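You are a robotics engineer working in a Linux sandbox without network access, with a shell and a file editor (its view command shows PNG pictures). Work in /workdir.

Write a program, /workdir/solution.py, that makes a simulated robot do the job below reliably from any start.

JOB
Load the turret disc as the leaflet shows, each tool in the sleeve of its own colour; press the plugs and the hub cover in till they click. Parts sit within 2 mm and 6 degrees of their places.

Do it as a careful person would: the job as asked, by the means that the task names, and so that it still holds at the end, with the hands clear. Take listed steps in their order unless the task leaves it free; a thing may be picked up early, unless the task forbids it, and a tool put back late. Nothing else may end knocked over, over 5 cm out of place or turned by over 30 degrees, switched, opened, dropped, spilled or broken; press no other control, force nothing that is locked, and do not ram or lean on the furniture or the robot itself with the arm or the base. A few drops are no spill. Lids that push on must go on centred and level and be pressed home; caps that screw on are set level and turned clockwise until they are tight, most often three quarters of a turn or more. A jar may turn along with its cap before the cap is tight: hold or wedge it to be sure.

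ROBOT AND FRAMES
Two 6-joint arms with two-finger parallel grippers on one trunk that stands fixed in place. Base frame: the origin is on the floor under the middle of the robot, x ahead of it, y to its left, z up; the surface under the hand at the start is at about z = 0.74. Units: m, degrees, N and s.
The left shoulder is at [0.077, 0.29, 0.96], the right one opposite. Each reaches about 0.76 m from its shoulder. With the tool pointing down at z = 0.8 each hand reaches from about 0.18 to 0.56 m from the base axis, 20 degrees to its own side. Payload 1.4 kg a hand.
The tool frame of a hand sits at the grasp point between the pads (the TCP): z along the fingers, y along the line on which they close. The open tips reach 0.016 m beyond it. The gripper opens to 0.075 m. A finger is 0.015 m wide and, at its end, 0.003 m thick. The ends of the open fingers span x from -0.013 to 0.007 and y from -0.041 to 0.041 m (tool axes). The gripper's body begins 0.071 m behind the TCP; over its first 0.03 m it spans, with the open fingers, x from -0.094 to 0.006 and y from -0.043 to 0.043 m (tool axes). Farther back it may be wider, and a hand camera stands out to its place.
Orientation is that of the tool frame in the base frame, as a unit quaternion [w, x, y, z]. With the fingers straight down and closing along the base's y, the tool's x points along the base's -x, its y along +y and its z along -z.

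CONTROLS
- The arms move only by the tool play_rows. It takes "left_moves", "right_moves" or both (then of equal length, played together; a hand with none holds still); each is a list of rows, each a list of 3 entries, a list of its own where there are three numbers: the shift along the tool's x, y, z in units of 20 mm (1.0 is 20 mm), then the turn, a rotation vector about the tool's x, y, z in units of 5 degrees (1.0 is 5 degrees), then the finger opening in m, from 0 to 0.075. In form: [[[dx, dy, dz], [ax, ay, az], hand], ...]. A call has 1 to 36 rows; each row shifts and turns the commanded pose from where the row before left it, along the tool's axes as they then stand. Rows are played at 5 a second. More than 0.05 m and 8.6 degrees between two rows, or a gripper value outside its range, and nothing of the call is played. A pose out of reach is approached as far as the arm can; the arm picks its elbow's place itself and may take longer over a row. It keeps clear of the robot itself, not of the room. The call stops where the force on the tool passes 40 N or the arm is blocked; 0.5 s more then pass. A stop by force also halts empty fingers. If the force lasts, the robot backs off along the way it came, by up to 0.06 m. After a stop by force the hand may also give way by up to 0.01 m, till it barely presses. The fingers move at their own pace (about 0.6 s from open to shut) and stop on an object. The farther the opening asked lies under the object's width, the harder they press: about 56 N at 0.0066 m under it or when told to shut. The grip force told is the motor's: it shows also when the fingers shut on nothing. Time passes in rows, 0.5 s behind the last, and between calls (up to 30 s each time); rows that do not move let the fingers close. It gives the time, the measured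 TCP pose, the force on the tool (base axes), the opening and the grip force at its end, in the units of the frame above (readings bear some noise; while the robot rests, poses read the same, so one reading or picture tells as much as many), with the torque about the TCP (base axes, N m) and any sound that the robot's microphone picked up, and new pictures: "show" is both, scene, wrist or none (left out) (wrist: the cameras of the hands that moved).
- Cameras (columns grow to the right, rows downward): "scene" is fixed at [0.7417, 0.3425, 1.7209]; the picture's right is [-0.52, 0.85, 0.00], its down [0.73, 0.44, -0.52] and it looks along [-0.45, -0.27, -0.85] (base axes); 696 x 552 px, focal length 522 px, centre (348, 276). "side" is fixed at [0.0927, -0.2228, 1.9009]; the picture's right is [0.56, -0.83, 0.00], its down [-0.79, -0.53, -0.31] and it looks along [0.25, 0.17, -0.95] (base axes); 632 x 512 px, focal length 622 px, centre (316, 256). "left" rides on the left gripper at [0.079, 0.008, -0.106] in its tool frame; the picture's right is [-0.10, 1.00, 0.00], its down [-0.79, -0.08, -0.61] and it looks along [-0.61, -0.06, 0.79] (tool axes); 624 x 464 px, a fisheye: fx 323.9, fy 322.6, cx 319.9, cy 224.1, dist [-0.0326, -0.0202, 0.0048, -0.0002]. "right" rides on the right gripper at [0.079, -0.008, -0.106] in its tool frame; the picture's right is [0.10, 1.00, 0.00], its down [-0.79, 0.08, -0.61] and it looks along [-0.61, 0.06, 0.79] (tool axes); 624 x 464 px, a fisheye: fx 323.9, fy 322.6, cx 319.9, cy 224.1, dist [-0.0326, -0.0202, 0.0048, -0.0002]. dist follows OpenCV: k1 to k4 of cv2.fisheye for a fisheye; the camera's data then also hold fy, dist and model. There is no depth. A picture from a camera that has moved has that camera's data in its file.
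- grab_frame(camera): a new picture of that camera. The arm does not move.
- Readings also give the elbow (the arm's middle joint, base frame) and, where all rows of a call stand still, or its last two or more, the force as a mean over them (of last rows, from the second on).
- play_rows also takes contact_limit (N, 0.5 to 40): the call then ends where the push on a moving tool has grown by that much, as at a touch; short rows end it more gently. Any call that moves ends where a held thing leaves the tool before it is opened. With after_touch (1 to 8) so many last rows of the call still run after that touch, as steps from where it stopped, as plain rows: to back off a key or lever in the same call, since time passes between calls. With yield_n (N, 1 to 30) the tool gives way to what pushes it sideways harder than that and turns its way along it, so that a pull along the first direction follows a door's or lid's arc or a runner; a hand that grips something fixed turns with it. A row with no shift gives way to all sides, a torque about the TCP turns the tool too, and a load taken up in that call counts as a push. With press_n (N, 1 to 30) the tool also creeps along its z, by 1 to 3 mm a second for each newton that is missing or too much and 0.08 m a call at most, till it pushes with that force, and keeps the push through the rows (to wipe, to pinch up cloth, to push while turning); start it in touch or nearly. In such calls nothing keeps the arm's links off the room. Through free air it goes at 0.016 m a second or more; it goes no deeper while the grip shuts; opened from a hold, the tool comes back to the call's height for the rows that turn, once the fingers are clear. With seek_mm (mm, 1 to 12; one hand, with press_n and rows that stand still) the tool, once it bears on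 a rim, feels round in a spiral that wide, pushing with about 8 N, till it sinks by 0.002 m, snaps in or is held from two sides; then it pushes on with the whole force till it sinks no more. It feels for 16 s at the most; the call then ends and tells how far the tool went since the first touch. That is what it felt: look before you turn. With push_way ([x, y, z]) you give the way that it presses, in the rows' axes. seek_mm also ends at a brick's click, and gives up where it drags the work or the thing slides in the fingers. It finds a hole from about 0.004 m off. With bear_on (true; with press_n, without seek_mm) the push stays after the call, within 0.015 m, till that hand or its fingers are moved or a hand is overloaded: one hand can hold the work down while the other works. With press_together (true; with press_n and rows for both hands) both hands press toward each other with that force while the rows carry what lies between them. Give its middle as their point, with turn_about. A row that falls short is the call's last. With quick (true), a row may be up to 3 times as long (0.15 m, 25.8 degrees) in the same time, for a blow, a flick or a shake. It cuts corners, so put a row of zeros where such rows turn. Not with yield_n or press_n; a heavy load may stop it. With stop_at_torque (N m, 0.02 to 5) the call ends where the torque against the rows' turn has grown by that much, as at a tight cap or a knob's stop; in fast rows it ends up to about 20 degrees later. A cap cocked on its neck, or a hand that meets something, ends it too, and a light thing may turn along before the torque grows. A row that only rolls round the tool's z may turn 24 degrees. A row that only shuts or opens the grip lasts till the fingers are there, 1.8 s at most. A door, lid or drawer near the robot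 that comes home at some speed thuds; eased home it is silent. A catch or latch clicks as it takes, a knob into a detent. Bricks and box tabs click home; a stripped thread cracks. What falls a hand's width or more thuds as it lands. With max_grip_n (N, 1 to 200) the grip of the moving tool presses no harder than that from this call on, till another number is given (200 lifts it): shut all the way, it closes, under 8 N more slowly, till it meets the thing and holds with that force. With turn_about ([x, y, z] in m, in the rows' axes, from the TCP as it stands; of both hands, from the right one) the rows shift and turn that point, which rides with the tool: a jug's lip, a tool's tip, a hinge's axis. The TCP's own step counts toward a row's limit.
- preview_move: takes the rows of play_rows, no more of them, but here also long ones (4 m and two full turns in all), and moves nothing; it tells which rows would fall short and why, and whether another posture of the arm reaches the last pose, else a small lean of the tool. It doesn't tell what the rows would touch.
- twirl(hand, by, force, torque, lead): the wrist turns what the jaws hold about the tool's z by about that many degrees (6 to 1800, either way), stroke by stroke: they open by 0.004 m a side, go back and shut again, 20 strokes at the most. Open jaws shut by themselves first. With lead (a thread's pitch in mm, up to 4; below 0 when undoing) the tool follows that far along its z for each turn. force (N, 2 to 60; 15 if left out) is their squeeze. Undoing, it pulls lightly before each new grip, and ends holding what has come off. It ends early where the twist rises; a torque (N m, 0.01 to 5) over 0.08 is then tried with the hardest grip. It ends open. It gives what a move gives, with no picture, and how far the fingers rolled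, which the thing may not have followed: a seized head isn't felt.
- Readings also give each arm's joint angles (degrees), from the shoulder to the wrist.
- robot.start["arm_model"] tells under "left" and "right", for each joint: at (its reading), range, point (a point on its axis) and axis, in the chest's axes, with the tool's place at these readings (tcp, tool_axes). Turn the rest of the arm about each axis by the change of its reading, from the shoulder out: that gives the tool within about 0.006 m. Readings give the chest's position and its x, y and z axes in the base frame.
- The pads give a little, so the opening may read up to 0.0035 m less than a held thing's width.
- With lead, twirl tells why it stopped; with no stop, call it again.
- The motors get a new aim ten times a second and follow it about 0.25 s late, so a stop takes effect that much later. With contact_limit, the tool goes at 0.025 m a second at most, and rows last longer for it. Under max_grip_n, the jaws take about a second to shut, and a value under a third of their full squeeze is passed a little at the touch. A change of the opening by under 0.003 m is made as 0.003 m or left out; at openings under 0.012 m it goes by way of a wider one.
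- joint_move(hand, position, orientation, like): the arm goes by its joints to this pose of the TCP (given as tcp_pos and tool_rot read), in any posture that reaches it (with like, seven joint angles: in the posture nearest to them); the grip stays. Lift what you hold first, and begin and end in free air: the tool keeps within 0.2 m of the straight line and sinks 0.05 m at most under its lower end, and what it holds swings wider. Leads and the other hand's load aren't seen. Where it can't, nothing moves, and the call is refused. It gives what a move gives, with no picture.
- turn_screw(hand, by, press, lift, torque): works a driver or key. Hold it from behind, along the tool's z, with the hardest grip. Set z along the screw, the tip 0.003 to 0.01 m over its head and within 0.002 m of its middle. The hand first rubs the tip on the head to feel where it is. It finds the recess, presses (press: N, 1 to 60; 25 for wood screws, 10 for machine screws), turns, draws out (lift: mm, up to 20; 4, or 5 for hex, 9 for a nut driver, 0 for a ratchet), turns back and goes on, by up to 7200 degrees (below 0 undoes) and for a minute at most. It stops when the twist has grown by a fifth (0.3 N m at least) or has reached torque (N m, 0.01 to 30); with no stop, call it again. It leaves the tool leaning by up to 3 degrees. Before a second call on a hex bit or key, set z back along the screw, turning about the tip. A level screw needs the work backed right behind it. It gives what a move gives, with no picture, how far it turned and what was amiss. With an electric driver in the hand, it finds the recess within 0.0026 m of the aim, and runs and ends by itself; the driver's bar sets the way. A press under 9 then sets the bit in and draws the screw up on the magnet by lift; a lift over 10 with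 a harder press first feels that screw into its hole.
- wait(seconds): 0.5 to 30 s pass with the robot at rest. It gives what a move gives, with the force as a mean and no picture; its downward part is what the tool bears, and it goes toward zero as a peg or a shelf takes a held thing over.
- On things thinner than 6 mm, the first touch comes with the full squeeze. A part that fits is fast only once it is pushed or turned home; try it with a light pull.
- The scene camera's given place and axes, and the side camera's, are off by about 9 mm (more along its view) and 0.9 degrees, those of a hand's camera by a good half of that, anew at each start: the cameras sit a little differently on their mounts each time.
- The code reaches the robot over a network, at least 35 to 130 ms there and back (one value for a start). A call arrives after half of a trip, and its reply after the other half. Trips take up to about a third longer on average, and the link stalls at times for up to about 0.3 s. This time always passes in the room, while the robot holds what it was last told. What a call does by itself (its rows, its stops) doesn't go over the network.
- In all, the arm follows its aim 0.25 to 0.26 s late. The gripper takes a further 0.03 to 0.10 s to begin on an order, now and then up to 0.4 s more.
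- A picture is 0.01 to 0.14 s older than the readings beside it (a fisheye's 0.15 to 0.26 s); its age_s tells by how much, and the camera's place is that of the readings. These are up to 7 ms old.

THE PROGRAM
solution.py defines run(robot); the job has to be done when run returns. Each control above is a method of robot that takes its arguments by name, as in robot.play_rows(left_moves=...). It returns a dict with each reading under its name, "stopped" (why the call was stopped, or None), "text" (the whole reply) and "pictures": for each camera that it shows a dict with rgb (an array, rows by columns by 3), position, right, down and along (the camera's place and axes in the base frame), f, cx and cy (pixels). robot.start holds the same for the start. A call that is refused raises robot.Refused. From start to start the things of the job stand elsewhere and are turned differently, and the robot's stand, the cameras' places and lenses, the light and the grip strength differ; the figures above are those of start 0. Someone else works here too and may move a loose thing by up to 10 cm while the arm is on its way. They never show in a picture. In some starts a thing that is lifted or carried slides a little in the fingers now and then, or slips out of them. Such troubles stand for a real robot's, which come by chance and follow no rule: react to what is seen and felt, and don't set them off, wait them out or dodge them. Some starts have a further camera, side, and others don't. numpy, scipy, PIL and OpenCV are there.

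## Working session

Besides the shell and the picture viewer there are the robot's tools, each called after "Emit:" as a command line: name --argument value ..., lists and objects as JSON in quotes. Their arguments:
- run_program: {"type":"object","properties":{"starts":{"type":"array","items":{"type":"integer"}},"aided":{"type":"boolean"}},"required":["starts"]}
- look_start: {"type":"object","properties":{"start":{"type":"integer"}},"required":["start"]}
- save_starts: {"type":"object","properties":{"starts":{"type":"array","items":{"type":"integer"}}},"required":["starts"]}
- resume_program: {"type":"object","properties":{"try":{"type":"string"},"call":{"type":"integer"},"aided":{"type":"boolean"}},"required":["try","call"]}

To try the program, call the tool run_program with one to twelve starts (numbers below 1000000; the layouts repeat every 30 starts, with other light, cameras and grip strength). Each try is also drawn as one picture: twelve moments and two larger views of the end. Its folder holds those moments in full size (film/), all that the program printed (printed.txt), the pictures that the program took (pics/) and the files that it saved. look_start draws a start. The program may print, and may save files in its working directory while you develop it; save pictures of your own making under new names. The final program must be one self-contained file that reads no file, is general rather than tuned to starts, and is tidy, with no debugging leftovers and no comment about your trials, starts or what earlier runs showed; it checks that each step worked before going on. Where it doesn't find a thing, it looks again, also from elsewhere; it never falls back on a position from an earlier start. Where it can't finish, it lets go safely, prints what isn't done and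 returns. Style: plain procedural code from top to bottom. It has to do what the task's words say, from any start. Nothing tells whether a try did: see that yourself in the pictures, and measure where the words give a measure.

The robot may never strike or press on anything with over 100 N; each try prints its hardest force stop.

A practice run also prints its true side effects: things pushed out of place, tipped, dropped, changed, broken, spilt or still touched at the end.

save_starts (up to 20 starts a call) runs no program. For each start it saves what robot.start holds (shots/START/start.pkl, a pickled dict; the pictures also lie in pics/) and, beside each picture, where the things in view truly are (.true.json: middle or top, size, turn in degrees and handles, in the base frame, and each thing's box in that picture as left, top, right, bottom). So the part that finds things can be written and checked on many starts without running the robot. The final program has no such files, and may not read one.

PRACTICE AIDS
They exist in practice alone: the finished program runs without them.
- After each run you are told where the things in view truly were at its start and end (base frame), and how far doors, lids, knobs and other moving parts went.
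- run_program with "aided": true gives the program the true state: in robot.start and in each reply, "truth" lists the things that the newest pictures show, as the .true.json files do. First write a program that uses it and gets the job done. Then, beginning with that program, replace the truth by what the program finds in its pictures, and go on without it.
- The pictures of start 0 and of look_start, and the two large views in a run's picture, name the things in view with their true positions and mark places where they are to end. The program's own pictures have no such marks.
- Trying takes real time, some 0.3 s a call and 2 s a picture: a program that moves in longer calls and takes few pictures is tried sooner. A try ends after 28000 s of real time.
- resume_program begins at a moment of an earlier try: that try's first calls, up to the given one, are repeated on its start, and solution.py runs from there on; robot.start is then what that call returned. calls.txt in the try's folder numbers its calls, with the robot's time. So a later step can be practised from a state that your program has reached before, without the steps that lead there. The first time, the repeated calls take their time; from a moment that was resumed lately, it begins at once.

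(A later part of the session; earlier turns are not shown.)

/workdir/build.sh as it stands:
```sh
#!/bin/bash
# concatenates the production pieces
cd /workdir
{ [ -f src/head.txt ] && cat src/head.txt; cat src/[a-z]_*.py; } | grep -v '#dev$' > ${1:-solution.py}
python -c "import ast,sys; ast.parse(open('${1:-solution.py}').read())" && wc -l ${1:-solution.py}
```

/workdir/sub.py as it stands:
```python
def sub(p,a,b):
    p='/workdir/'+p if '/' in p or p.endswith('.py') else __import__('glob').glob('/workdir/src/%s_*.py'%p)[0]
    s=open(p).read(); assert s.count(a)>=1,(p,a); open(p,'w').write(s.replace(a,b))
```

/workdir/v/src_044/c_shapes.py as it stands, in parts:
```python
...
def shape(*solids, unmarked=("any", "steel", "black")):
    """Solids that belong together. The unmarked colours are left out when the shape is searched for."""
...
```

Emit:
run_program --starts '[318,319,320,321,322,323,324,325,326,327,328,329]'

```text
start 318: the program ran to its end; ended at 1188 s after 643 calls; force stops 0; side effects: none; picture: runs/043_start318/film.png
truly, at the start (base frame, m): tool holder middle [0.643, 0.268, 0.775], turned -110.0 degrees; red reducing sleeve middle [0.327, -0.114, 0.758], turned 123.0 degrees; spotting drill middle [0.575, -0.468, 0.786], turned -88.0 degrees; tool holder middle [0.31, 0.212, 0.775], turned -35.0 degrees; blue reducing sleeve middle [0.308, -0.231, 0.758], turned -104.0 degrees; twist drill middle [0.569, -0.306, 0.798], turned -88.0 degrees; tool holder middle [0.312, 0.05, 0.775], turned -96.0 degrees; green reducing sleeve middle [0.573, -0.181, 0.758], turned 57.0 degrees; reamer middle [0.573, -0.414, 0.794], turned -88.0 degrees; tool holder middle [0.388, 0.222, 0.775], turned 172.0 degrees; white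 reducing sleeve middle [0.624, -0.45, 0.758], turned -133.0 degrees; countersink middle [0.335, -0.011, 0.782], turned 46.0 degrees; tool holder middle [0.474, 0.24, 0.781], turned -180.0 degrees; orange reducing sleeve middle [0.55, -0.549, 0.758], turned 28.0 degrees; bar stop middle [0.405, -0.411, 0.778], turned 59.0 degrees; blanking plug middle [0.372, 0.434, 0.753], turned -113.0 degrees
truly, at the end (base frame, m): tool holder middle [0.395, -0.05, 0.799], turned 180.0 degrees; red reducing sleeve middle [0.395, -0.05, 0.826], turned 135.0 degrees; spotting drill middle [0.395, -0.05, 0.849], turned -30.0 degrees; tool holder middle [0.42, -0.11, 0.799], turned -135.0 degrees; blue reducing sleeve middle [0.42, -0.11, 0.826], turned -40.0 degrees; twist drill middle [0.42, -0.11, 0.86], turned -62.0 degrees; tool holder middle [0.54, -0.11, 0.799], turned -45.0 degrees; green reducing sleeve middle [0.54, -0.11, 0.826], turned 27.0 degrees; reamer middle [0.54, -0.11, 0.856], turned -60.0 degrees; tool holder middle [0.565, -0.05, 0.799], turned 0.0 degrees; white reducing sleeve middle [0.565, -0.05, 0.826], turned -92.0 degrees; countersink middle [0.565, -0.05, 0.848], turned 59.0 degrees; tool holder middle [0.48, 0.035, 0.799], turned 89.0 degrees; orange reducing sleeve middle [0.48, 0.035, 0.826], turned 164.0 degrees; bar stop middle [0.48, 0.035, 0.844], turned 115.0 degrees; blanking plug middle [0.42, 0.01, 0.802], turned -175.0 degrees
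The turret disc is loaded.

start 319: the program ran to its end; ended at 1028 s after 564 calls; force stops 0; side effects: none; picture: runs/043_start319/film.png
truly, at the start (base frame, m): tool holder middle [0.673, 0.08, 0.775], turned -102.0 degrees; red reducing sleeve middle [0.555, -0.496, 0.758], turned -5.0 degrees; spotting drill middle [0.49, -0.608, 0.786], turned -90.0 degrees; tool holder middle [0.335, 0.224, 0.775], turned 1.0 degrees; blue reducing sleeve middle [0.368, -0.37, 0.758], turned -114.0 degrees; twist drill middle [0.49, -0.446, 0.798], turned -90.0 degrees; tool holder middle [0.322, -0.009, 0.775], turned 24.0 degrees; green reducing sleeve middle [0.261, -0.447, 0.758], turned -4.0 degrees; reamer middle [0.49, -0.554, 0.794], turned -90.0 degrees; tool holder middle [0.347, 0.096, 0.775], turned -162.0 degrees; white reducing sleeve middle [0.504, -0.694, 0.758], turned 59.0 degrees; countersink middle [0.489, -0.07, 0.782], turned -4.0 degrees; tool holder middle [0.254, 0.129, 0.775], turned -31.0 degrees; orange reducing sleeve middle [0.281, -0.33, 0.758], turned 11.0 degrees; bar stop middle [0.564, -0.219, 0.778], turned 6.0 degrees; blanking plug middle [0.25, -0.047, 0.753], turned 102.0 degrees
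truly, at the end (base frame, m): tool holder middle [0.43, -0.115, 0.799], turned 90.0 degrees; red reducing sleeve middle [0.345, -0.2, 0.826], turned 38.0 degrees; spotting drill middle [0.345, -0.2, 0.849], turned -47.0 degrees; tool holder middle [0.345, -0.2, 0.799], turned -179.0 degrees; blue reducing sleeve middle [0.37, -0.26, 0.826], turned -100.0 degrees; twist drill middle [0.37, -0.26, 0.86], turned -74.0 degrees; tool holder middle [0.515, -0.2, 0.799], turned 1.0 degrees; green reducing sleeve middle [0.49, -0.26, 0.826], turned 40.0 degrees; reamer middle [0.49, -0.26, 0.856], turned -59.0 degrees; tool holder middle [0.37, -0.26, 0.799], turned -135.0 degrees; white reducing sleeve middle [0.515, -0.2, 0.826], turned 103.0 degrees; countersink middle [0.515, -0.2, 0.848], turned -50.0 degrees; tool holder middle [0.49, -0.26, 0.799], turned -45.0 degrees; orange reducing sleeve middle [0.43, -0.115, 0.826], turned 53.0 degrees; bar stop middle [0.43, -0.115, 0.844], turned 35.0 degrees; blanking plug middle [0.49, -0.14, 0.802], turned 9.0 degrees
The turret disc is loaded.

start 320: the program ran to its end; ended at 1001 s after 558 calls; force stops 0; side effects: none; picture: runs/043_start320/film.png
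truly, at the start (base frame, m): tool holder middle [0.353, 0.449, 0.775], turned 123.0 degrees; red reducing sleeve middle [0.559, -0.436, 0.758], turned 177.0 degrees; spotting drill middle [0.524, -0.313, 0.786], turned -87.0 degrees; tool holder middle [0.392, 0.258, 0.775], turned 153.0 degrees; blue reducing sleeve middle [0.414, -0.228, 0.758], turned 99.0 degrees; twist drill middle [0.516, -0.151, 0.798], turned -87.0 degrees; tool holder middle [0.664, 0.316, 0.775], turned 66.0 degrees; green reducing sleeve middle [0.592, -0.192, 0.758], turned -1.0 degrees; reamer middle [0.522, -0.259, 0.794], turned -87.0 degrees; tool holder middle [0.306, 0.369, 0.775], turned 171.0 degrees; white reducing sleeve middle [0.298, -0.224, 0.758], turned 163.0 degrees; countersink middle [0.363, -0.292, 0.782], turned -117.0 degrees; tool holder middle [0.642, 0.398, 0.775], turned -58.0 degrees; orange reducing sleeve middle [0.603, -0.34, 0.758], turned 15.0 degrees; bar stop middle [0.607, 0.178, 0.778], turned -50.0 degrees; blanking plug middle [0.317, 0.272, 0.753], turned 135.0 degrees
truly, at the end (base frame, m): tool holder middle [0.565, 0.05, 0.799], turned 1.0 degrees; red reducing sleeve middle [0.395, 0.05, 0.826], turned -123.0 degrees; spotting drill middle [0.395, 0.05, 0.849], turned -31.0 degrees; tool holder middle [0.42, -0.01, 0.799], turned -135.0 degrees; blue reducing sleeve middle [0.42, -0.01, 0.826], turned 113.0 degrees; twist drill middle [0.42, -0.01, 0.86], turned -76.0 degrees; tool holder middle [0.48, 0.135, 0.799], turned 90.0 degrees; green reducing sleeve middle [0.54, -0.01, 0.826], turned 30.0 degrees; reamer middle [0.54, -0.01, 0.856], turned -60.0 degrees; tool holder middle [0.54, -0.01, 0.799], turned -45.0 degrees; white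 reducing sleeve middle [0.565, 0.05, 0.826], turned -168.0 degrees; countersink middle [0.565, 0.05, 0.848], turned -58.0 degrees; tool holder middle [0.395, 0.05, 0.799], turned 180.0 degrees; orange reducing sleeve middle [0.48, 0.135, 0.826], turned 104.0 degrees; bar stop middle [0.48, 0.135, 0.844], turned -50.0 degrees; blanking plug middle [0.42, 0.11, 0.802], turned 44.0 degrees
The turret disc is loaded.

start 321: the program ran to its end; ended at 1325 s after 661 calls; force stops 0; side effects: none; picture: runs/043_start321/film.png
truly, at the start (base frame, m): tool holder middle [0.624, 0.161, 0.775], turned 91.0 degrees; red reducing sleeve middle [0.375, -0.479, 0.758], turned -49.0 degrees; spotting drill middle [0.54, -0.458, 0.786], turned -90.0 degrees; tool holder middle [0.532, 0.438, 0.775], turned 30.0 degrees; blue reducing sleeve middle [0.334, -0.193, 0.758], turned -123.0 degrees; twist drill middle [0.54, -0.296, 0.798], turned -90.0 degrees; tool holder middle [0.686, 0.36, 0.775], turned -87.0 degrees; green reducing sleeve middle [0.612, -0.317, 0.758], turned -38.0 degrees; reamer middle [0.54, -0.404, 0.794], turned -90.0 degrees; tool holder middle [0.36, 0.052, 0.775], turned 82.0 degrees; white reducing sleeve middle [0.631, -0.413, 0.758], turned 169.0 degrees; countersink middle [0.406, -0.385, 0.782], turned -6.0 degrees; tool holder middle [0.454, 0.42, 0.775], turned -6.0 degrees; orange reducing sleeve middle [0.633, -0.248, 0.758], turned 151.0 degrees; bar stop middle [0.566, -0.161, 0.778], turned -127.0 degrees; blanking plug middle [0.303, 0.133, 0.753], turned -160.0 degrees
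truly, at the end (base frame, m): tool holder middle [0.54, -0.11, 0.799], turned -45.0 degrees; red reducing sleeve middle [0.395, -0.05, 0.826], turned 12.0 degrees; spotting drill middle [0.395, -0.05, 0.849], turned -45.0 degrees; tool holder middle [0.395, -0.05, 0.799], turned -180.0 degrees; blue reducing sleeve middle [0.42, -0.11, 0.826], turned -107.0 degrees; twist drill middle [0.42, -0.11, 0.86], turned -60.0 degrees; tool holder middle [0.42, -0.11, 0.799], turned -135.0 degrees; green reducing sleeve middle [0.54, -0.11, 0.826], turned -21.0 degrees; reamer middle [0.54, -0.11, 0.856], turned -60.0 degrees; tool holder middle [0.48, 0.035, 0.799], turned 90.0 degrees; white reducing sleeve middle [0.565, -0.05, 0.826], turned -157.0 degrees; countersink middle [0.565, -0.05, 0.848], turned 40.0 degrees; tool holder middle [0.565, -0.05, 0.799], turned 0.0 degrees; orange reducing sleeve middle [0.48, 0.035, 0.826], turned -164.0 degrees; bar stop middle [0.48, 0.035, 0.844], turned -171.0 degrees; blanking plug middle [0.48, -0.135, 0.802], turned 157.0 degrees
The turret disc is loaded.

start 322: the program ran to its end; ended at 1201 s after 640 calls; force stops 0; side effects: none; picture: runs/043_start322/film.png
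truly, at the start (base frame, m): tool holder middle [0.293, 0.286, 0.775], turned 80.0 degrees; red reducing sleeve middle [0.445, -0.254, 0.758], turned -30.0 degrees; spotting drill middle [0.55, -0.345, 0.786], turned -89.0 degrees; tool holder middle [0.463, 0.557, 0.775], turned 23.0 degrees; blue reducing sleeve middle [0.574, -0.008, 0.758], turned 81.0 degrees; twist drill middle [0.547, -0.183, 0.798], turned -89.0 degrees; tool holder middle [0.359, 0.301, 0.775], turned 91.0 degrees; green reducing sleeve middle [0.437, -0.16, 0.758], turned 141.0 degrees; reamer middle [0.549, -0.291, 0.794], turned -89.0 degrees; tool holder middle [0.269, 0.387, 0.775], turned 173.0 degrees; white reducing sleeve middle [0.372, -0.281, 0.758], turned -167.0 degrees; countersink middle [0.237, 0.14, 0.782], turned 139.0 degrees; tool holder middle [0.609, 0.471, 0.775], turned 94.0 degrees; orange reducing sleeve middle [0.313, -0.306, 0.758], turned -104.0 degrees; bar stop middle [0.271, -0.035, 0.778], turned -110.0 degrees; blanking plug middle [0.318, 0.216, 0.753], turned -145.0 degrees
truly, at the end (base frame, m): tool holder middle [0.43, 0.185, 0.799], turned 90.0 degrees; red reducing sleeve middle [0.345, 0.1, 0.826], turned 30.0 degrees; spotting drill middle [0.345, 0.1, 0.849], turned -30.0 degrees; tool holder middle [0.515, 0.1, 0.799], turned 0.0 degrees; blue reducing sleeve middle [0.37, 0.04, 0.826], turned 79.0 degrees; twist drill middle [0.37, 0.04, 0.86], turned -60.0 degrees; tool holder middle [0.49, 0.04, 0.799], turned -45.0 degrees; green reducing sleeve middle [0.49, 0.04, 0.826], turned 170.0 degrees; reamer middle [0.489, 0.04, 0.856], turned -45.0 degrees; tool holder middle [0.37, 0.04, 0.799], turned -135.0 degrees; white reducing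 sleeve middle [0.515, 0.1, 0.826], turned -91.0 degrees; countersink middle [0.515, 0.1, 0.848], turned 153.0 degrees; tool holder middle [0.345, 0.1, 0.799], turned 180.0 degrees; orange reducing sleeve middle [0.43, 0.185, 0.826], turned -145.0 degrees; bar stop middle [0.43, 0.185, 0.844], turned -66.0 degrees; blanking plug middle [0.37, 0.16, 0.802], turned -130.0 degrees
The turret disc is loaded.

start 323: the program ran to its end; ended at 1108 s after 593 calls; force stops 0; side effects: none; picture: runs/043_start323/film.png
truly, at the start (base frame, m): tool holder middle [0.421, 0.484, 0.775], turned -172.0 degrees; red reducing sleeve middle [0.306, -0.15, 0.758], turned -161.0 degrees; spotting drill middle [0.49, -0.408, 0.786], turned -90.0 degrees; tool holder middle [0.33, 0.247, 0.775], turned 74.0 degrees; blue reducing sleeve middle [0.544, -0.456, 0.758], turned 68.0 degrees; twist drill middle [0.49, -0.246, 0.798], turned -90.0 degrees; tool holder middle [0.249, 0.237, 0.775], turned 135.0 degrees; green reducing sleeve middle [0.429, -0.14, 0.758], turned 109.0 degrees; reamer middle [0.49, -0.354, 0.794], turned -90.0 degrees; tool holder middle [0.563, 0.489, 0.775], turned -142.0 degrees; white reducing sleeve middle [0.298, -0.347, 0.758], turned 103.0 degrees; countersink middle [0.321, -0.421, 0.782], turned 130.0 degrees; tool holder middle [0.311, 0.38, 0.775], turned 93.0 degrees; orange reducing sleeve middle [0.538, -0.284, 0.758], turned -138.0 degrees; bar stop middle [0.535, -0.078, 0.778], turned -161.0 degrees; blanking plug middle [0.292, -0.065, 0.753], turned 77.0 degrees
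truly, at the end (base frame, m): tool holder middle [0.37, -0.06, 0.799], turned -134.0 degrees; red reducing sleeve middle [0.345, 0.0, 0.826], turned -147.0 degrees; spotting drill middle [0.345, 0.0, 0.849], turned -29.0 degrees; tool holder middle [0.49, -0.06, 0.799], turned -45.0 degrees; blue reducing sleeve middle [0.37, -0.06, 0.826], turned 112.0 degrees; twist drill middle [0.37, -0.06, 0.86], turned -45.0 degrees; tool holder middle [0.43, 0.085, 0.799], turned 90.0 degrees; green reducing sleeve middle [0.49, -0.06, 0.826], turned 47.0 degrees; reamer middle [0.49, -0.06, 0.856], turned -60.0 degrees; tool holder middle [0.345, 0.0, 0.799], turned -180.0 degrees; white reducing sleeve middle [0.515, 0.0, 0.826], turned 176.0 degrees; countersink middle [0.515, 0.0, 0.848], turned -171.0 degrees; tool holder middle [0.515, 0.0, 0.799], turned 1.0 degrees; orange reducing sleeve middle [0.43, 0.085, 0.826], turned -79.0 degrees; bar stop middle [0.43, 0.085, 0.844], turned -71.0 degrees; blanking plug middle [0.43, -0.085, 0.802], turned -59.0 degrees
The turret disc is loaded.

start 324: the program ran to its end; ended at 1107 s after 607 calls; force stops 0; side effects: none; picture: runs/043_start324/film.png
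truly, at the start (base frame, m): tool holder middle [0.334, 0.367, 0.775], turned 96.0 degrees; red reducing sleeve middle [0.595, -0.252, 0.758], turned 106.0 degrees; spotting drill middle [0.545, -0.347, 0.786], turned -95.0 degrees; tool holder middle [0.405, 0.296, 0.775], turned 120.0 degrees; blue reducing sleeve middle [0.415, -0.287, 0.758], turned 41.0 degrees; twist drill middle [0.558, -0.186, 0.798], turned -95.0 degrees; tool holder middle [0.546, 0.316, 0.781], turned 180.0 degrees; green reducing sleeve middle [0.619, 0.152, 0.758], turned 120.0 degrees; reamer middle [0.55, -0.293, 0.794], turned -95.0 degrees; tool holder middle [0.331, 0.49, 0.775], turned -118.0 degrees; white reducing sleeve middle [0.4, -0.214, 0.758], turned 149.0 degrees; countersink middle [0.361, -0.127, 0.782], turned 143.0 degrees; tool holder middle [0.531, 0.593, 0.775], turned -167.0 degrees; orange reducing sleeve middle [0.339, -0.195, 0.758], turned 82.0 degrees; bar stop middle [0.642, -0.014, 0.778], turned -139.0 degrees; blanking plug middle [0.724, 0.413, 0.753], turned -16.0 degrees
truly, at the end (base frame, m): tool holder middle [0.565, 0.1, 0.799], turned 0.0 degrees; red reducing sleeve middle [0.395, 0.1, 0.826], turned 139.0 degrees; spotting drill middle [0.395, 0.1, 0.849], turned -44.0 degrees; tool holder middle [0.48, 0.185, 0.799], turned 90.0 degrees; blue reducing sleeve middle [0.42, 0.04, 0.826], turned 85.0 degrees; twist drill middle [0.42, 0.04, 0.86], turned -63.0 degrees; tool holder middle [0.54, 0.04, 0.799], turned -45.0 degrees; green reducing sleeve middle [0.54, 0.04, 0.826], turned 62.0 degrees; reamer middle [0.54, 0.04, 0.856], turned -59.0 degrees; tool holder middle [0.42, 0.04, 0.799], turned -135.0 degrees; white reducing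 sleeve middle [0.565, 0.1, 0.826], turned 167.0 degrees; countersink middle [0.565, 0.1, 0.848], turned 171.0 degrees; tool holder middle [0.395, 0.1, 0.799], turned 180.0 degrees; orange reducing sleeve middle [0.48, 0.185, 0.826], turned 131.0 degrees; bar stop middle [0.48, 0.185, 0.844], turned -93.0 degrees; blanking plug middle [0.42, 0.16, 0.802], turned -89.0 degrees
The turret disc is loaded.

start 325: the program ran to its end; ended at 1016 s after 566 calls; force stops 0; side effects: none; picture: runs/043_start325/film.png
truly, at the start (base frame, m): tool holder middle [0.571, 0.152, 0.775], turned -15.0 degrees; red reducing sleeve middle [0.451, -0.53, 0.758], turned 42.0 degrees; spotting drill middle [0.497, -0.465, 0.786], turned -90.0 degrees; tool holder middle [0.623, 0.249, 0.775], turned 40.0 degrees; blue reducing sleeve middle [0.541, -0.168, 0.758], turned 53.0 degrees; twist drill middle [0.496, -0.303, 0.798], turned -90.0 degrees; tool holder middle [0.332, 0.215, 0.775], turned -58.0 degrees; green reducing sleeve middle [0.558, -0.434, 0.758], turned -179.0 degrees; reamer middle [0.497, -0.411, 0.794], turned -90.0 degrees; tool holder middle [0.311, 0.37, 0.775], turned -68.0 degrees; white reducing sleeve middle [0.351, -0.468, 0.758], turned -123.0 degrees; countersink middle [0.281, -0.377, 0.782], turned 38.0 degrees; tool holder middle [0.423, 0.422, 0.775], turned 52.0 degrees; orange reducing sleeve middle [0.259, -0.271, 0.758], turned 78.0 degrees; bar stop middle [0.35, -0.294, 0.778], turned -106.0 degrees; blanking plug middle [0.281, -0.006, 0.753], turned -174.0 degrees
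truly, at the end (base frame, m): tool holder middle [0.43, 0.035, 0.799], turned 91.0 degrees; red reducing sleeve middle [0.345, -0.05, 0.826], turned 119.0 degrees; spotting drill middle [0.345, -0.05, 0.849], turned -30.0 degrees; tool holder middle [0.345, -0.05, 0.799], turned -180.0 degrees; blue reducing sleeve middle [0.37, -0.11, 0.826], turned 111.0 degrees; twist drill middle [0.37, -0.11, 0.86], turned -60.0 degrees; tool holder middle [0.515, -0.05, 0.799], turned 0.0 degrees; green reducing sleeve middle [0.49, -0.11, 0.826], turned -135.0 degrees; reamer middle [0.49, -0.11, 0.856], turned -45.0 degrees; tool holder middle [0.37, -0.11, 0.799], turned -135.0 degrees; white reducing sleeve middle [0.515, -0.05, 0.826], turned -68.0 degrees; countersink middle [0.515, -0.051, 0.848], turned 81.0 degrees; tool holder middle [0.49, -0.11, 0.799], turned -45.0 degrees; orange reducing sleeve middle [0.43, 0.035, 0.826], turned 61.0 degrees; bar stop middle [0.43, 0.035, 0.844], turned -66.0 degrees; blanking plug middle [0.43, -0.135, 0.802], turned 78.0 degrees
The turret disc is loaded.

start 326: the program ran to its end; ended at 936 s after 513 calls; force stops 0; side effects: none; picture: runs/043_start326/film.png
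truly, at the start (base frame, m): tool holder middle [0.413, 0.528, 0.775], turned 11.0 degrees; red reducing sleeve middle [0.619, -0.185, 0.758], turned -1.0 degrees; spotting drill middle [0.54, -0.358, 0.786], turned -90.0 degrees; tool holder middle [0.354, 0.199, 0.775], turned 13.0 degrees; blue reducing sleeve middle [0.451, -0.442, 0.758], turned 14.0 degrees; twist drill middle [0.54, -0.196, 0.798], turned -90.0 degrees; tool holder middle [0.546, 0.266, 0.781], turned -180.0 degrees; green reducing sleeve middle [0.517, -0.095, 0.758], turned 166.0 degrees; reamer middle [0.54, -0.304, 0.794], turned -90.0 degrees; tool holder middle [0.736, 0.445, 0.775], turned -142.0 degrees; white reducing sleeve middle [0.606, -0.41, 0.758], turned -39.0 degrees; countersink middle [0.311, -0.005, 0.782], turned 60.0 degrees; tool holder middle [0.325, 0.352, 0.775], turned 72.0 degrees; orange reducing sleeve middle [0.53, -0.412, 0.758], turned 132.0 degrees; bar stop middle [0.643, -0.25, 0.778], turned -132.0 degrees; blanking plug middle [0.641, 0.307, 0.753], turned 142.0 degrees
truly, at the end (base frame, m): tool holder middle [0.565, 0.05, 0.799], turned 0.0 degrees; red reducing sleeve middle [0.395, 0.05, 0.826], turned 28.0 degrees; spotting drill middle [0.395, 0.05, 0.849], turned -45.0 degrees; tool holder middle [0.54, -0.01, 0.799], turned -45.0 degrees; blue reducing sleeve middle [0.42, -0.01, 0.826], turned 74.0 degrees; twist drill middle [0.42, -0.01, 0.86], turned -60.0 degrees; tool holder middle [0.42, -0.01, 0.799], turned -136.0 degrees; green reducing sleeve middle [0.54, -0.01, 0.826], turned 102.0 degrees; reamer middle [0.54, -0.01, 0.856], turned -60.0 degrees; tool holder middle [0.395, 0.05, 0.799], turned -180.0 degrees; white reducing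 sleeve middle [0.565, 0.05, 0.826], turned 6.0 degrees; countersink middle [0.565, 0.05, 0.848], turned 75.0 degrees; tool holder middle [0.48, 0.135, 0.799], turned 90.0 degrees; orange reducing sleeve middle [0.48, 0.135, 0.826], turned -62.0 degrees; bar stop middle [0.48, 0.135, 0.844], turned -86.0 degrees; blanking plug middle [0.48, -0.035, 0.802], turned 97.0 degrees
The turret disc is loaded.

start 327: the program ran to its end; ended at 981 s after 543 calls; force stops 0; side effects: none; picture: runs/043_start327/film.png
truly, at the start (base frame, m): tool holder middle [0.301, 0.433, 0.775], turned 118.0 degrees; red reducing sleeve middle [0.257, -0.24, 0.758], turned 46.0 degrees; spotting drill middle [0.467, -0.358, 0.786], turned -90.0 degrees; tool holder middle [0.533, 0.505, 0.775], turned -2.0 degrees; blue reducing sleeve middle [0.509, -0.385, 0.758], turned 50.0 degrees; twist drill middle [0.466, -0.196, 0.798], turned -90.0 degrees; tool holder middle [0.346, 0.233, 0.775], turned 128.0 degrees; green reducing sleeve middle [0.329, 0.156, 0.758], turned 59.0 degrees; reamer middle [0.466, -0.304, 0.794], turned -90.0 degrees; tool holder middle [0.64, 0.346, 0.775], turned 121.0 degrees; white reducing sleeve middle [0.254, -0.084, 0.758], turned 98.0 degrees; countersink middle [0.303, -0.307, 0.782], turned -24.0 degrees; tool holder middle [0.424, 0.34, 0.781], turned 180.0 degrees; orange reducing sleeve middle [0.585, -0.074, 0.758], turned 37.0 degrees; bar stop middle [0.32, -0.183, 0.778], turned -169.0 degrees; blanking plug middle [0.251, 0.134, 0.753], turned -118.0 degrees
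truly, at the end (base frame, m): tool holder middle [0.49, -0.01, 0.799], turned -46.0 degrees; red reducing sleeve middle [0.345, 0.05, 0.826], turned 76.0 degrees; spotting drill middle [0.345, 0.05, 0.849], turned -29.0 degrees; tool holder middle [0.515, 0.05, 0.799], turned 0.0 degrees; blue reducing sleeve middle [0.369, -0.01, 0.826], turned 111.0 degrees; twist drill middle [0.369, -0.01, 0.86], turned -54.0 degrees; tool holder middle [0.43, 0.135, 0.799], turned 89.0 degrees; green reducing sleeve middle [0.49, -0.01, 0.826], turned 75.0 degrees; reamer middle [0.49, -0.01, 0.856], turned -60.0 degrees; tool holder middle [0.345, 0.05, 0.799], turned -180.0 degrees; white reducing sleeve middle [0.515, 0.05, 0.826], turned 125.0 degrees; countersink middle [0.515, 0.05, 0.848], turned 51.0 degrees; tool holder middle [0.37, -0.01, 0.799], turned -135.0 degrees; orange reducing sleeve middle [0.43, 0.135, 0.826], turned 55.0 degrees; bar stop middle [0.43, 0.135, 0.844], turned -138.0 degrees; blanking plug middle [0.43, -0.035, 0.802], turned -147.0 degrees
The turret disc is loaded.

start 328: the program ran to its end; ended at 946 s after 534 calls; force stops 0; side effects: none; picture: runs/043_start328/film.png
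truly, at the start (base frame, m): tool holder middle [0.254, 0.34, 0.775], turned 148.0 degrees; red reducing sleeve middle [0.521, -0.136, 0.758], turned -44.0 degrees; spotting drill middle [0.433, -0.386, 0.786], turned -93.0 degrees; tool holder middle [0.567, 0.065, 0.775], turned -44.0 degrees; blue reducing sleeve middle [0.238, -0.233, 0.758], turned 173.0 degrees; twist drill middle [0.442, -0.224, 0.798], turned -93.0 degrees; tool holder middle [0.663, 0.295, 0.775], turned -34.0 degrees; green reducing sleeve middle [0.541, -0.463, 0.758], turned -48.0 degrees; reamer middle [0.436, -0.332, 0.794], turned -93.0 degrees; tool holder middle [0.344, 0.402, 0.775], turned 65.0 degrees; white reducing sleeve middle [0.544, -0.212, 0.758], turned 111.0 degrees; countersink middle [0.235, 0.045, 0.782], turned 51.0 degrees; tool holder middle [0.448, 0.464, 0.775], turned 158.0 degrees; orange reducing sleeve middle [0.572, -0.303, 0.758], turned 60.0 degrees; bar stop middle [0.296, -0.126, 0.778], turned 77.0 degrees; blanking plug middle [0.256, 0.248, 0.753], turned 69.0 degrees
truly, at the end (base frame, m): tool holder middle [0.37, -0.06, 0.799], turned -135.0 degrees; red reducing sleeve middle [0.345, 0.0, 0.826], turned 33.0 degrees; spotting drill middle [0.345, 0.0, 0.849], turned -27.0 degrees; tool holder middle [0.49, -0.06, 0.799], turned -45.0 degrees; blue reducing sleeve middle [0.37, -0.06, 0.826], turned -172.0 degrees; twist drill middle [0.37, -0.06, 0.86], turned -76.0 degrees; tool holder middle [0.345, 0.0, 0.799], turned 179.0 degrees; green reducing sleeve middle [0.49, -0.06, 0.826], turned -3.0 degrees; reamer middle [0.49, -0.06, 0.856], turned -62.0 degrees; tool holder middle [0.515, 0.0, 0.799], turned 0.0 degrees; white reducing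 sleeve middle [0.515, 0.0, 0.826], turned 111.0 degrees; countersink middle [0.515, 0.0, 0.848], turned 97.0 degrees; tool holder middle [0.43, 0.085, 0.799], turned 91.0 degrees; orange reducing sleeve middle [0.43, 0.085, 0.826], turned 121.0 degrees; bar stop middle [0.43, 0.085, 0.844], turned 107.0 degrees; blanking plug middle [0.37, 0.06, 0.802], turned 55.0 degrees
The turret disc is loaded.

start 329: the program ran to its end; ended at 905 s after 507 calls; force stops 0; side effects: none; picture: runs/043_start329/film.png
truly, at the start (base frame, m): tool holder middle [0.375, 0.466, 0.775], turned -34.0 degrees; red reducing sleeve middle [0.524, -0.132, 0.758], turned -140.0 degrees; spotting drill middle [0.49, -0.408, 0.786], turned -90.0 degrees; tool holder middle [0.294, 0.153, 0.775], turned 27.0 degrees; blue reducing sleeve middle [0.287, -0.305, 0.758], turned 63.0 degrees; twist drill middle [0.49, -0.246, 0.798], turned -90.0 degrees; tool holder middle [0.496, 0.216, 0.781], turned 180.0 degrees; green reducing sleeve middle [0.546, -0.397, 0.758], turned 111.0 degrees; reamer middle [0.49, -0.354, 0.794], turned -90.0 degrees; tool holder middle [0.424, 0.364, 0.781], turned 180.0 degrees; white reducing sleeve middle [0.351, -0.345, 0.758], turned 75.0 degrees; countersink middle [0.464, -0.144, 0.782], turned -44.0 degrees; tool holder middle [0.318, 0.223, 0.775], turned -4.0 degrees; orange reducing sleeve middle [0.533, -0.204, 0.758], turned 3.0 degrees; bar stop middle [0.35, -0.455, 0.778], turned -83.0 degrees; blanking plug middle [0.591, 0.126, 0.753], turned -117.0 degrees
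truly, at the end (base frame, m): tool holder middle [0.37, -0.06, 0.799], turned -135.0 degrees; red reducing sleeve middle [0.345, 0.0, 0.826], turned -80.0 degrees; spotting drill middle [0.345, 0.0, 0.849], turned -29.0 degrees; tool holder middle [0.515, 0.0, 0.799], turned 0.0 degrees; blue reducing sleeve middle [0.37, -0.06, 0.826], turned 107.0 degrees; twist drill middle [0.37, -0.06, 0.86], turned -60.0 degrees; tool holder middle [0.345, 0.0, 0.799], turned 180.0 degrees; green reducing sleeve middle [0.49, -0.06, 0.826], turned 155.0 degrees; reamer middle [0.49, -0.06, 0.856], turned -60.0 degrees; tool holder middle [0.43, 0.085, 0.799], turned 90.0 degrees; white reducing sleeve middle [0.515, 0.0, 0.826], turned 121.0 degrees; countersink middle [0.515, 0.0, 0.848], turned -59.0 degrees; tool holder middle [0.49, -0.06, 0.799], turned -45.0 degrees; orange reducing sleeve middle [0.43, 0.085, 0.826], turned 33.0 degrees; bar stop middle [0.43, 0.085, 0.844], turned -9.0 degrees; blanking plug middle [0.43, -0.085, 0.802], turned -146.0 degrees
The turret disc is loaded.
```

```bash
cd /workdir && cp solution.py v/solution_043.py && ls runs/043_start321 runs/043_start321/film; for r in runs/043_*; do echo "$r $(grep -ci 'left the tool' $r/calls.txt) $(grep -ciE 'snap|click' $r/calls.txt)"; done; head -5 runs/043_start321/calls.txt | cut -c1-300
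```

```text
runs/043_start321:
calls.txt
film
film.png
pics
printed.txt
solution.py

runs/043_start321/film:
00_0s.png
01_37s.png
02_99s.png
03_144s.png
04_202s.png
05_314s.png
06_389s.png
07_566s.png
08_813s.png
09_1002s.png
10_1172s.png
11_1325s.png
runs/043_start318 0 0
runs/043_start319 0 0
runs/043_start320 0 0
runs/043_start321 0 0
runs/043_start322 0 0
runs/043_start323 0 0
runs/043_start324 0 0
runs/043_start325 0 0
runs/043_start326 0 0
runs/043_start327 0 0
runs/043_start328 0 0
runs/043_start329 0 0
1 3.1 s play_rows
2 5.2 s play_rows
3 6.8 s play_rows
4 9.4 s play_rows
5 11.5 s play_rows
```

View /workdir/runs/043_start321/film.png

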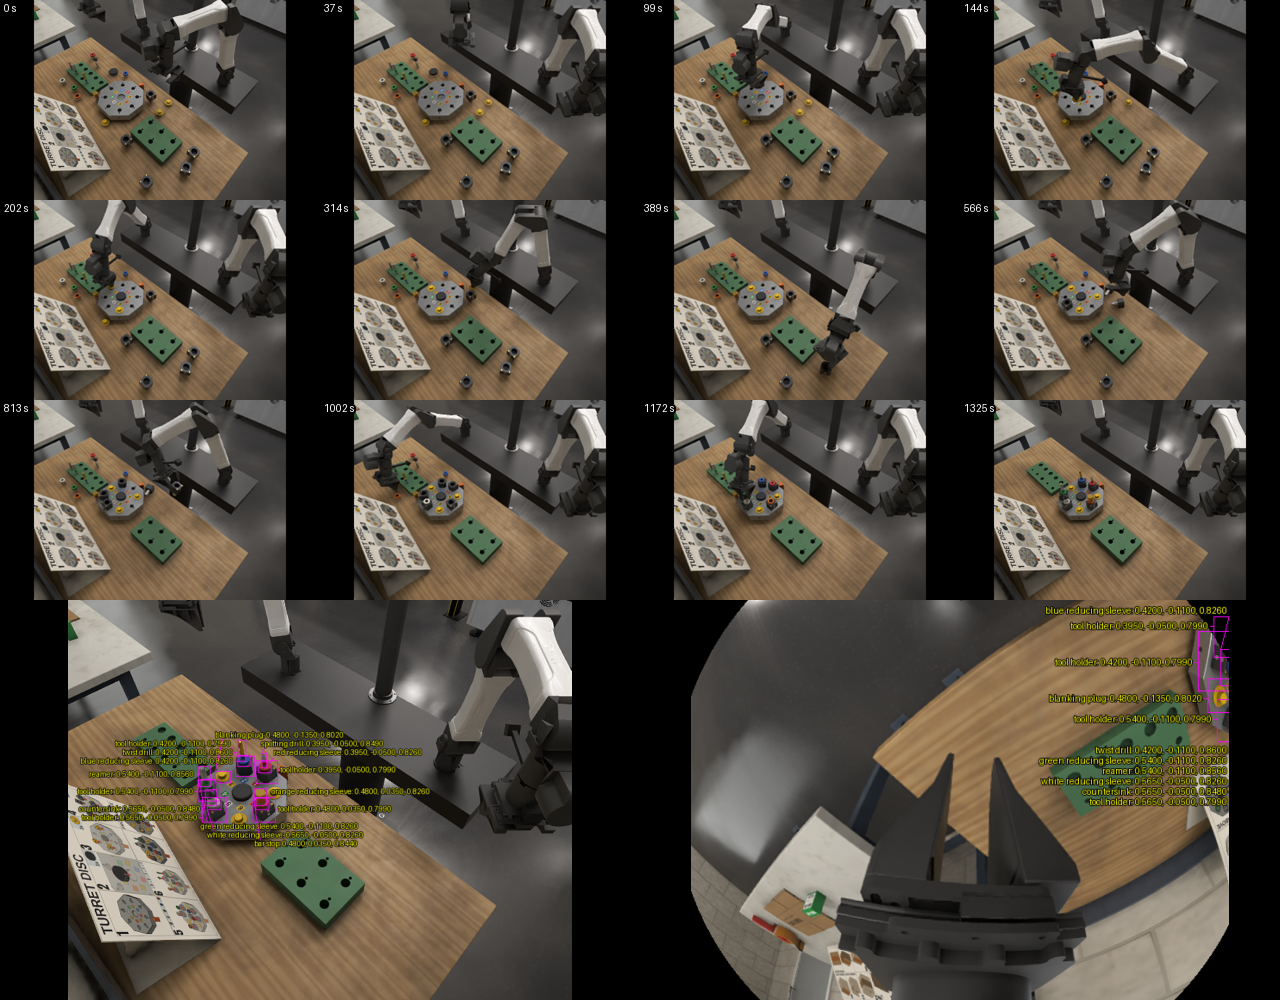

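```bash
cd /workdir && cat > ends.py <<'EOF'
"""montage of the last film frames, cropped round the disc: ends.py 043"""
import sys,glob,cv2,numpy as np
tiles=[]
for r in sorted(glob.glob('runs/%s_*'%sys.argv[1])):
    im=cv2.imread(sorted(glob.glob(r+'/film/*.png'))[-1]); hsv=cv2.cvtColor(cv2.GaussianBlur(im,(3,3),0),cv2.COLOR_BGR2HSV)
    m=((hsv[...,0]>19)&(hsv[...,0]<31)&(hsv[...,1]>170)&(hsv[...,2]>110)).astype(np.float32)
    g=cv2.GaussianBlur(m,(0,0),35); y,x=np.unravel_index(g.argmax(),g.shape)
    t=cv2.resize(cv2.getRectSubPix(im,(180,180),(float(x),float(y-8))),(400,400),interpolation=cv2.INTER_CUBIC)
    cv2.putText(t,r[-3:],(4,22),0,0.8,(255,255,255),2); tiles.append(t)
while len(tiles)%4: tiles.append(tiles[0]*0)
cv2.imwrite('v/m.png',np.vstack([np.hstack(tiles[k:k+4]) for k in range(0,len(tiles),4)]))
EOF
python ends.py 043; cat runs/043_start321/printed.txt; cut -d' ' -f4- runs/043_*/calls.txt | sort | uniq -c
```

```text
The turret disc is loaded.
      8 joint_move
   6365 play_rows
    552 preview_move
      2 wait
```

View /workdir/v/m.png

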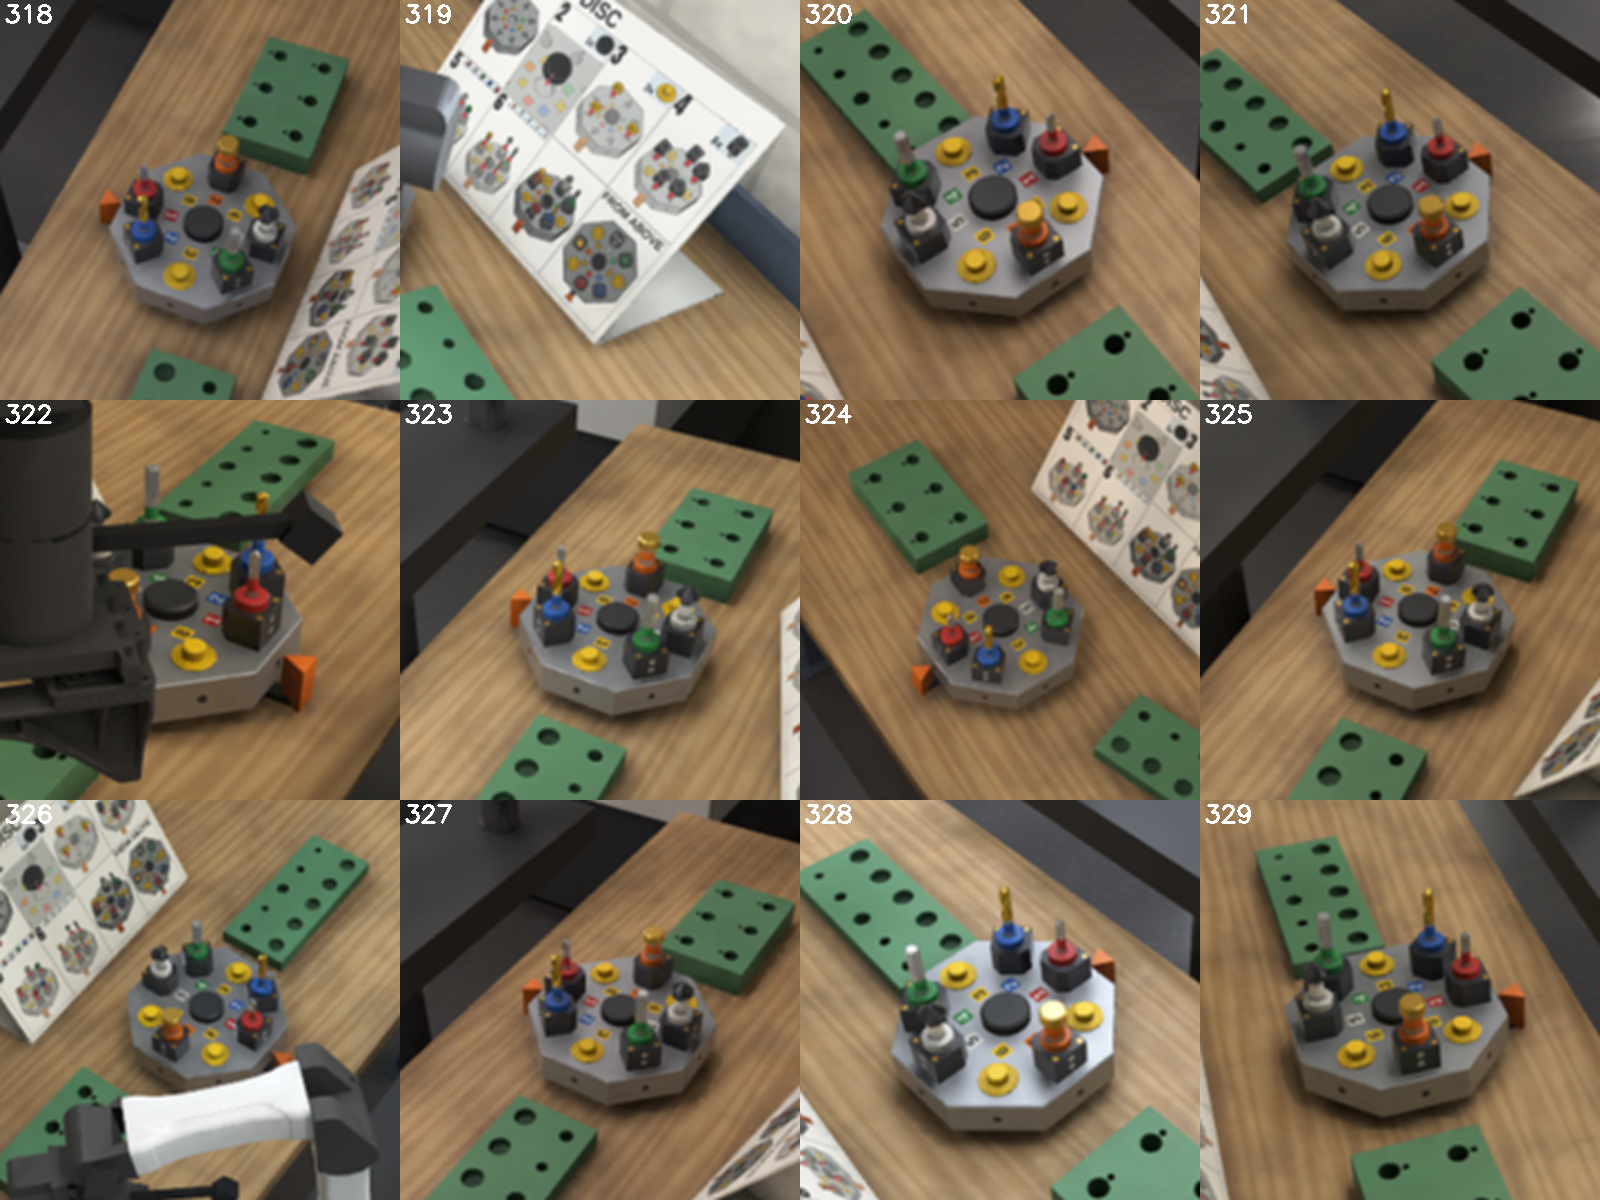

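```bash
cd /workdir && ls runs/043_start319/pics | tail -4; python - <<'EOF'
import cv2,glob,numpy as np
f=sorted(glob.glob('runs/043_start319/film/*.png'))[-1]; a=cv2.imread(f)
p=sorted(glob.glob('runs/043_start319/pics/*.png'))[-1]; b=cv2.imread(p); print(f,p,a.shape,b.shape)
q=sorted(glob.glob('runs/043_start322/pics/*.png'))[-1]; c=cv2.imread(q)
h=500; cv2.imwrite('v/m.png',np.hstack([cv2.resize(x,(int(x.shape[1]*h/x.shape[0]),h)) for x in (a,b,c)]))
EOF
```

```text
610_right.json
610_right.png
616_right.json
616_right.png
runs/043_start319/film/11_1028s.png runs/043_start319/pics/616_right.png (400, 640, 3) (464, 624, 3)
```

View /workdir/v/m.png

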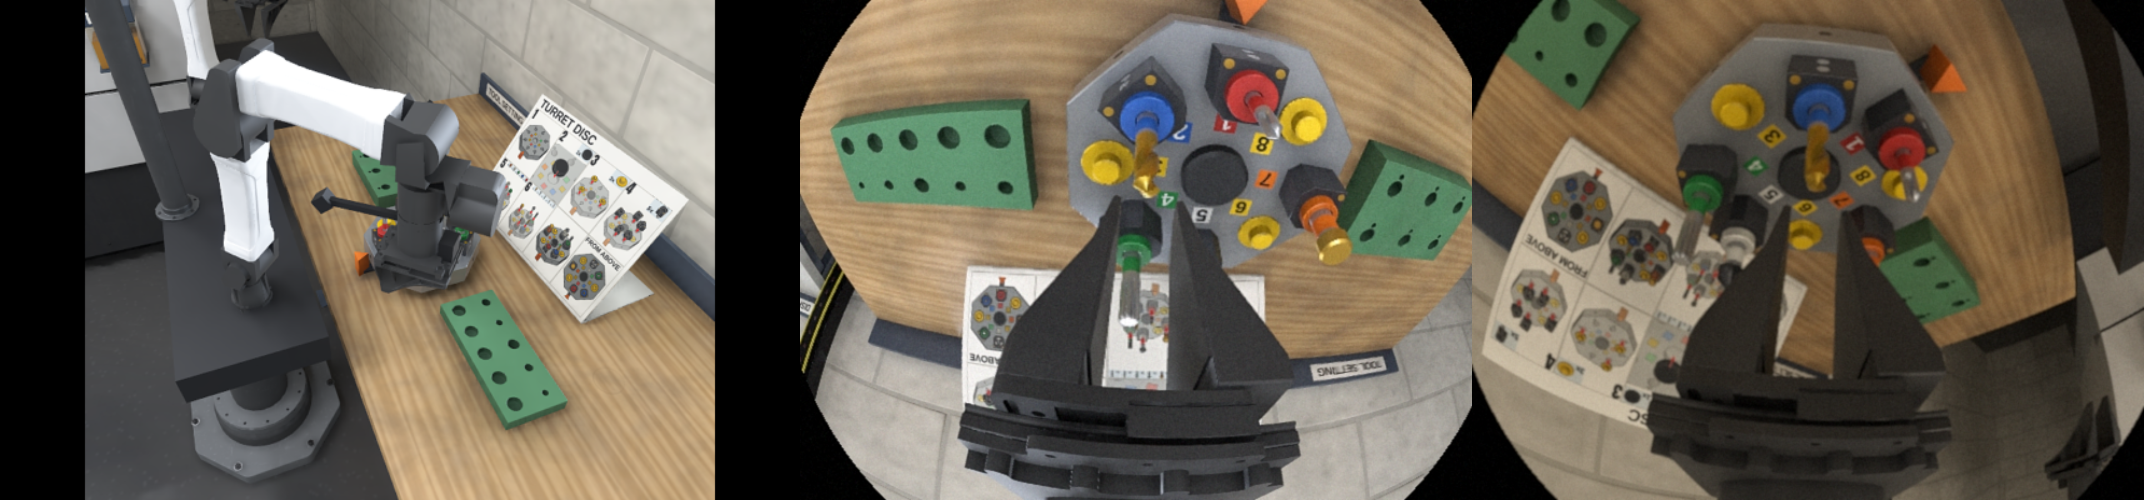

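```bash
cd /workdir && cat > /tmp/p2.py <<'EOF'
from sub import sub
sub('l', '''    job["dropped"].append(part["name"])
''', '''    job["dropped"].append(part["name"])
    print(f"The {part['name']} has come out of the {arm['hand']} hand and is being searched for.")
''')
EOF
PYTHONPATH=. python /tmp/p2.py && ./build.sh && diff solution.py v/solution_043.py; cp -r src v/src_045
```

```text
2089 solution.py
1971d1970
<     print(f"The {part['name']} has come out of the {arm['hand']} hand and is being searched for.")
```

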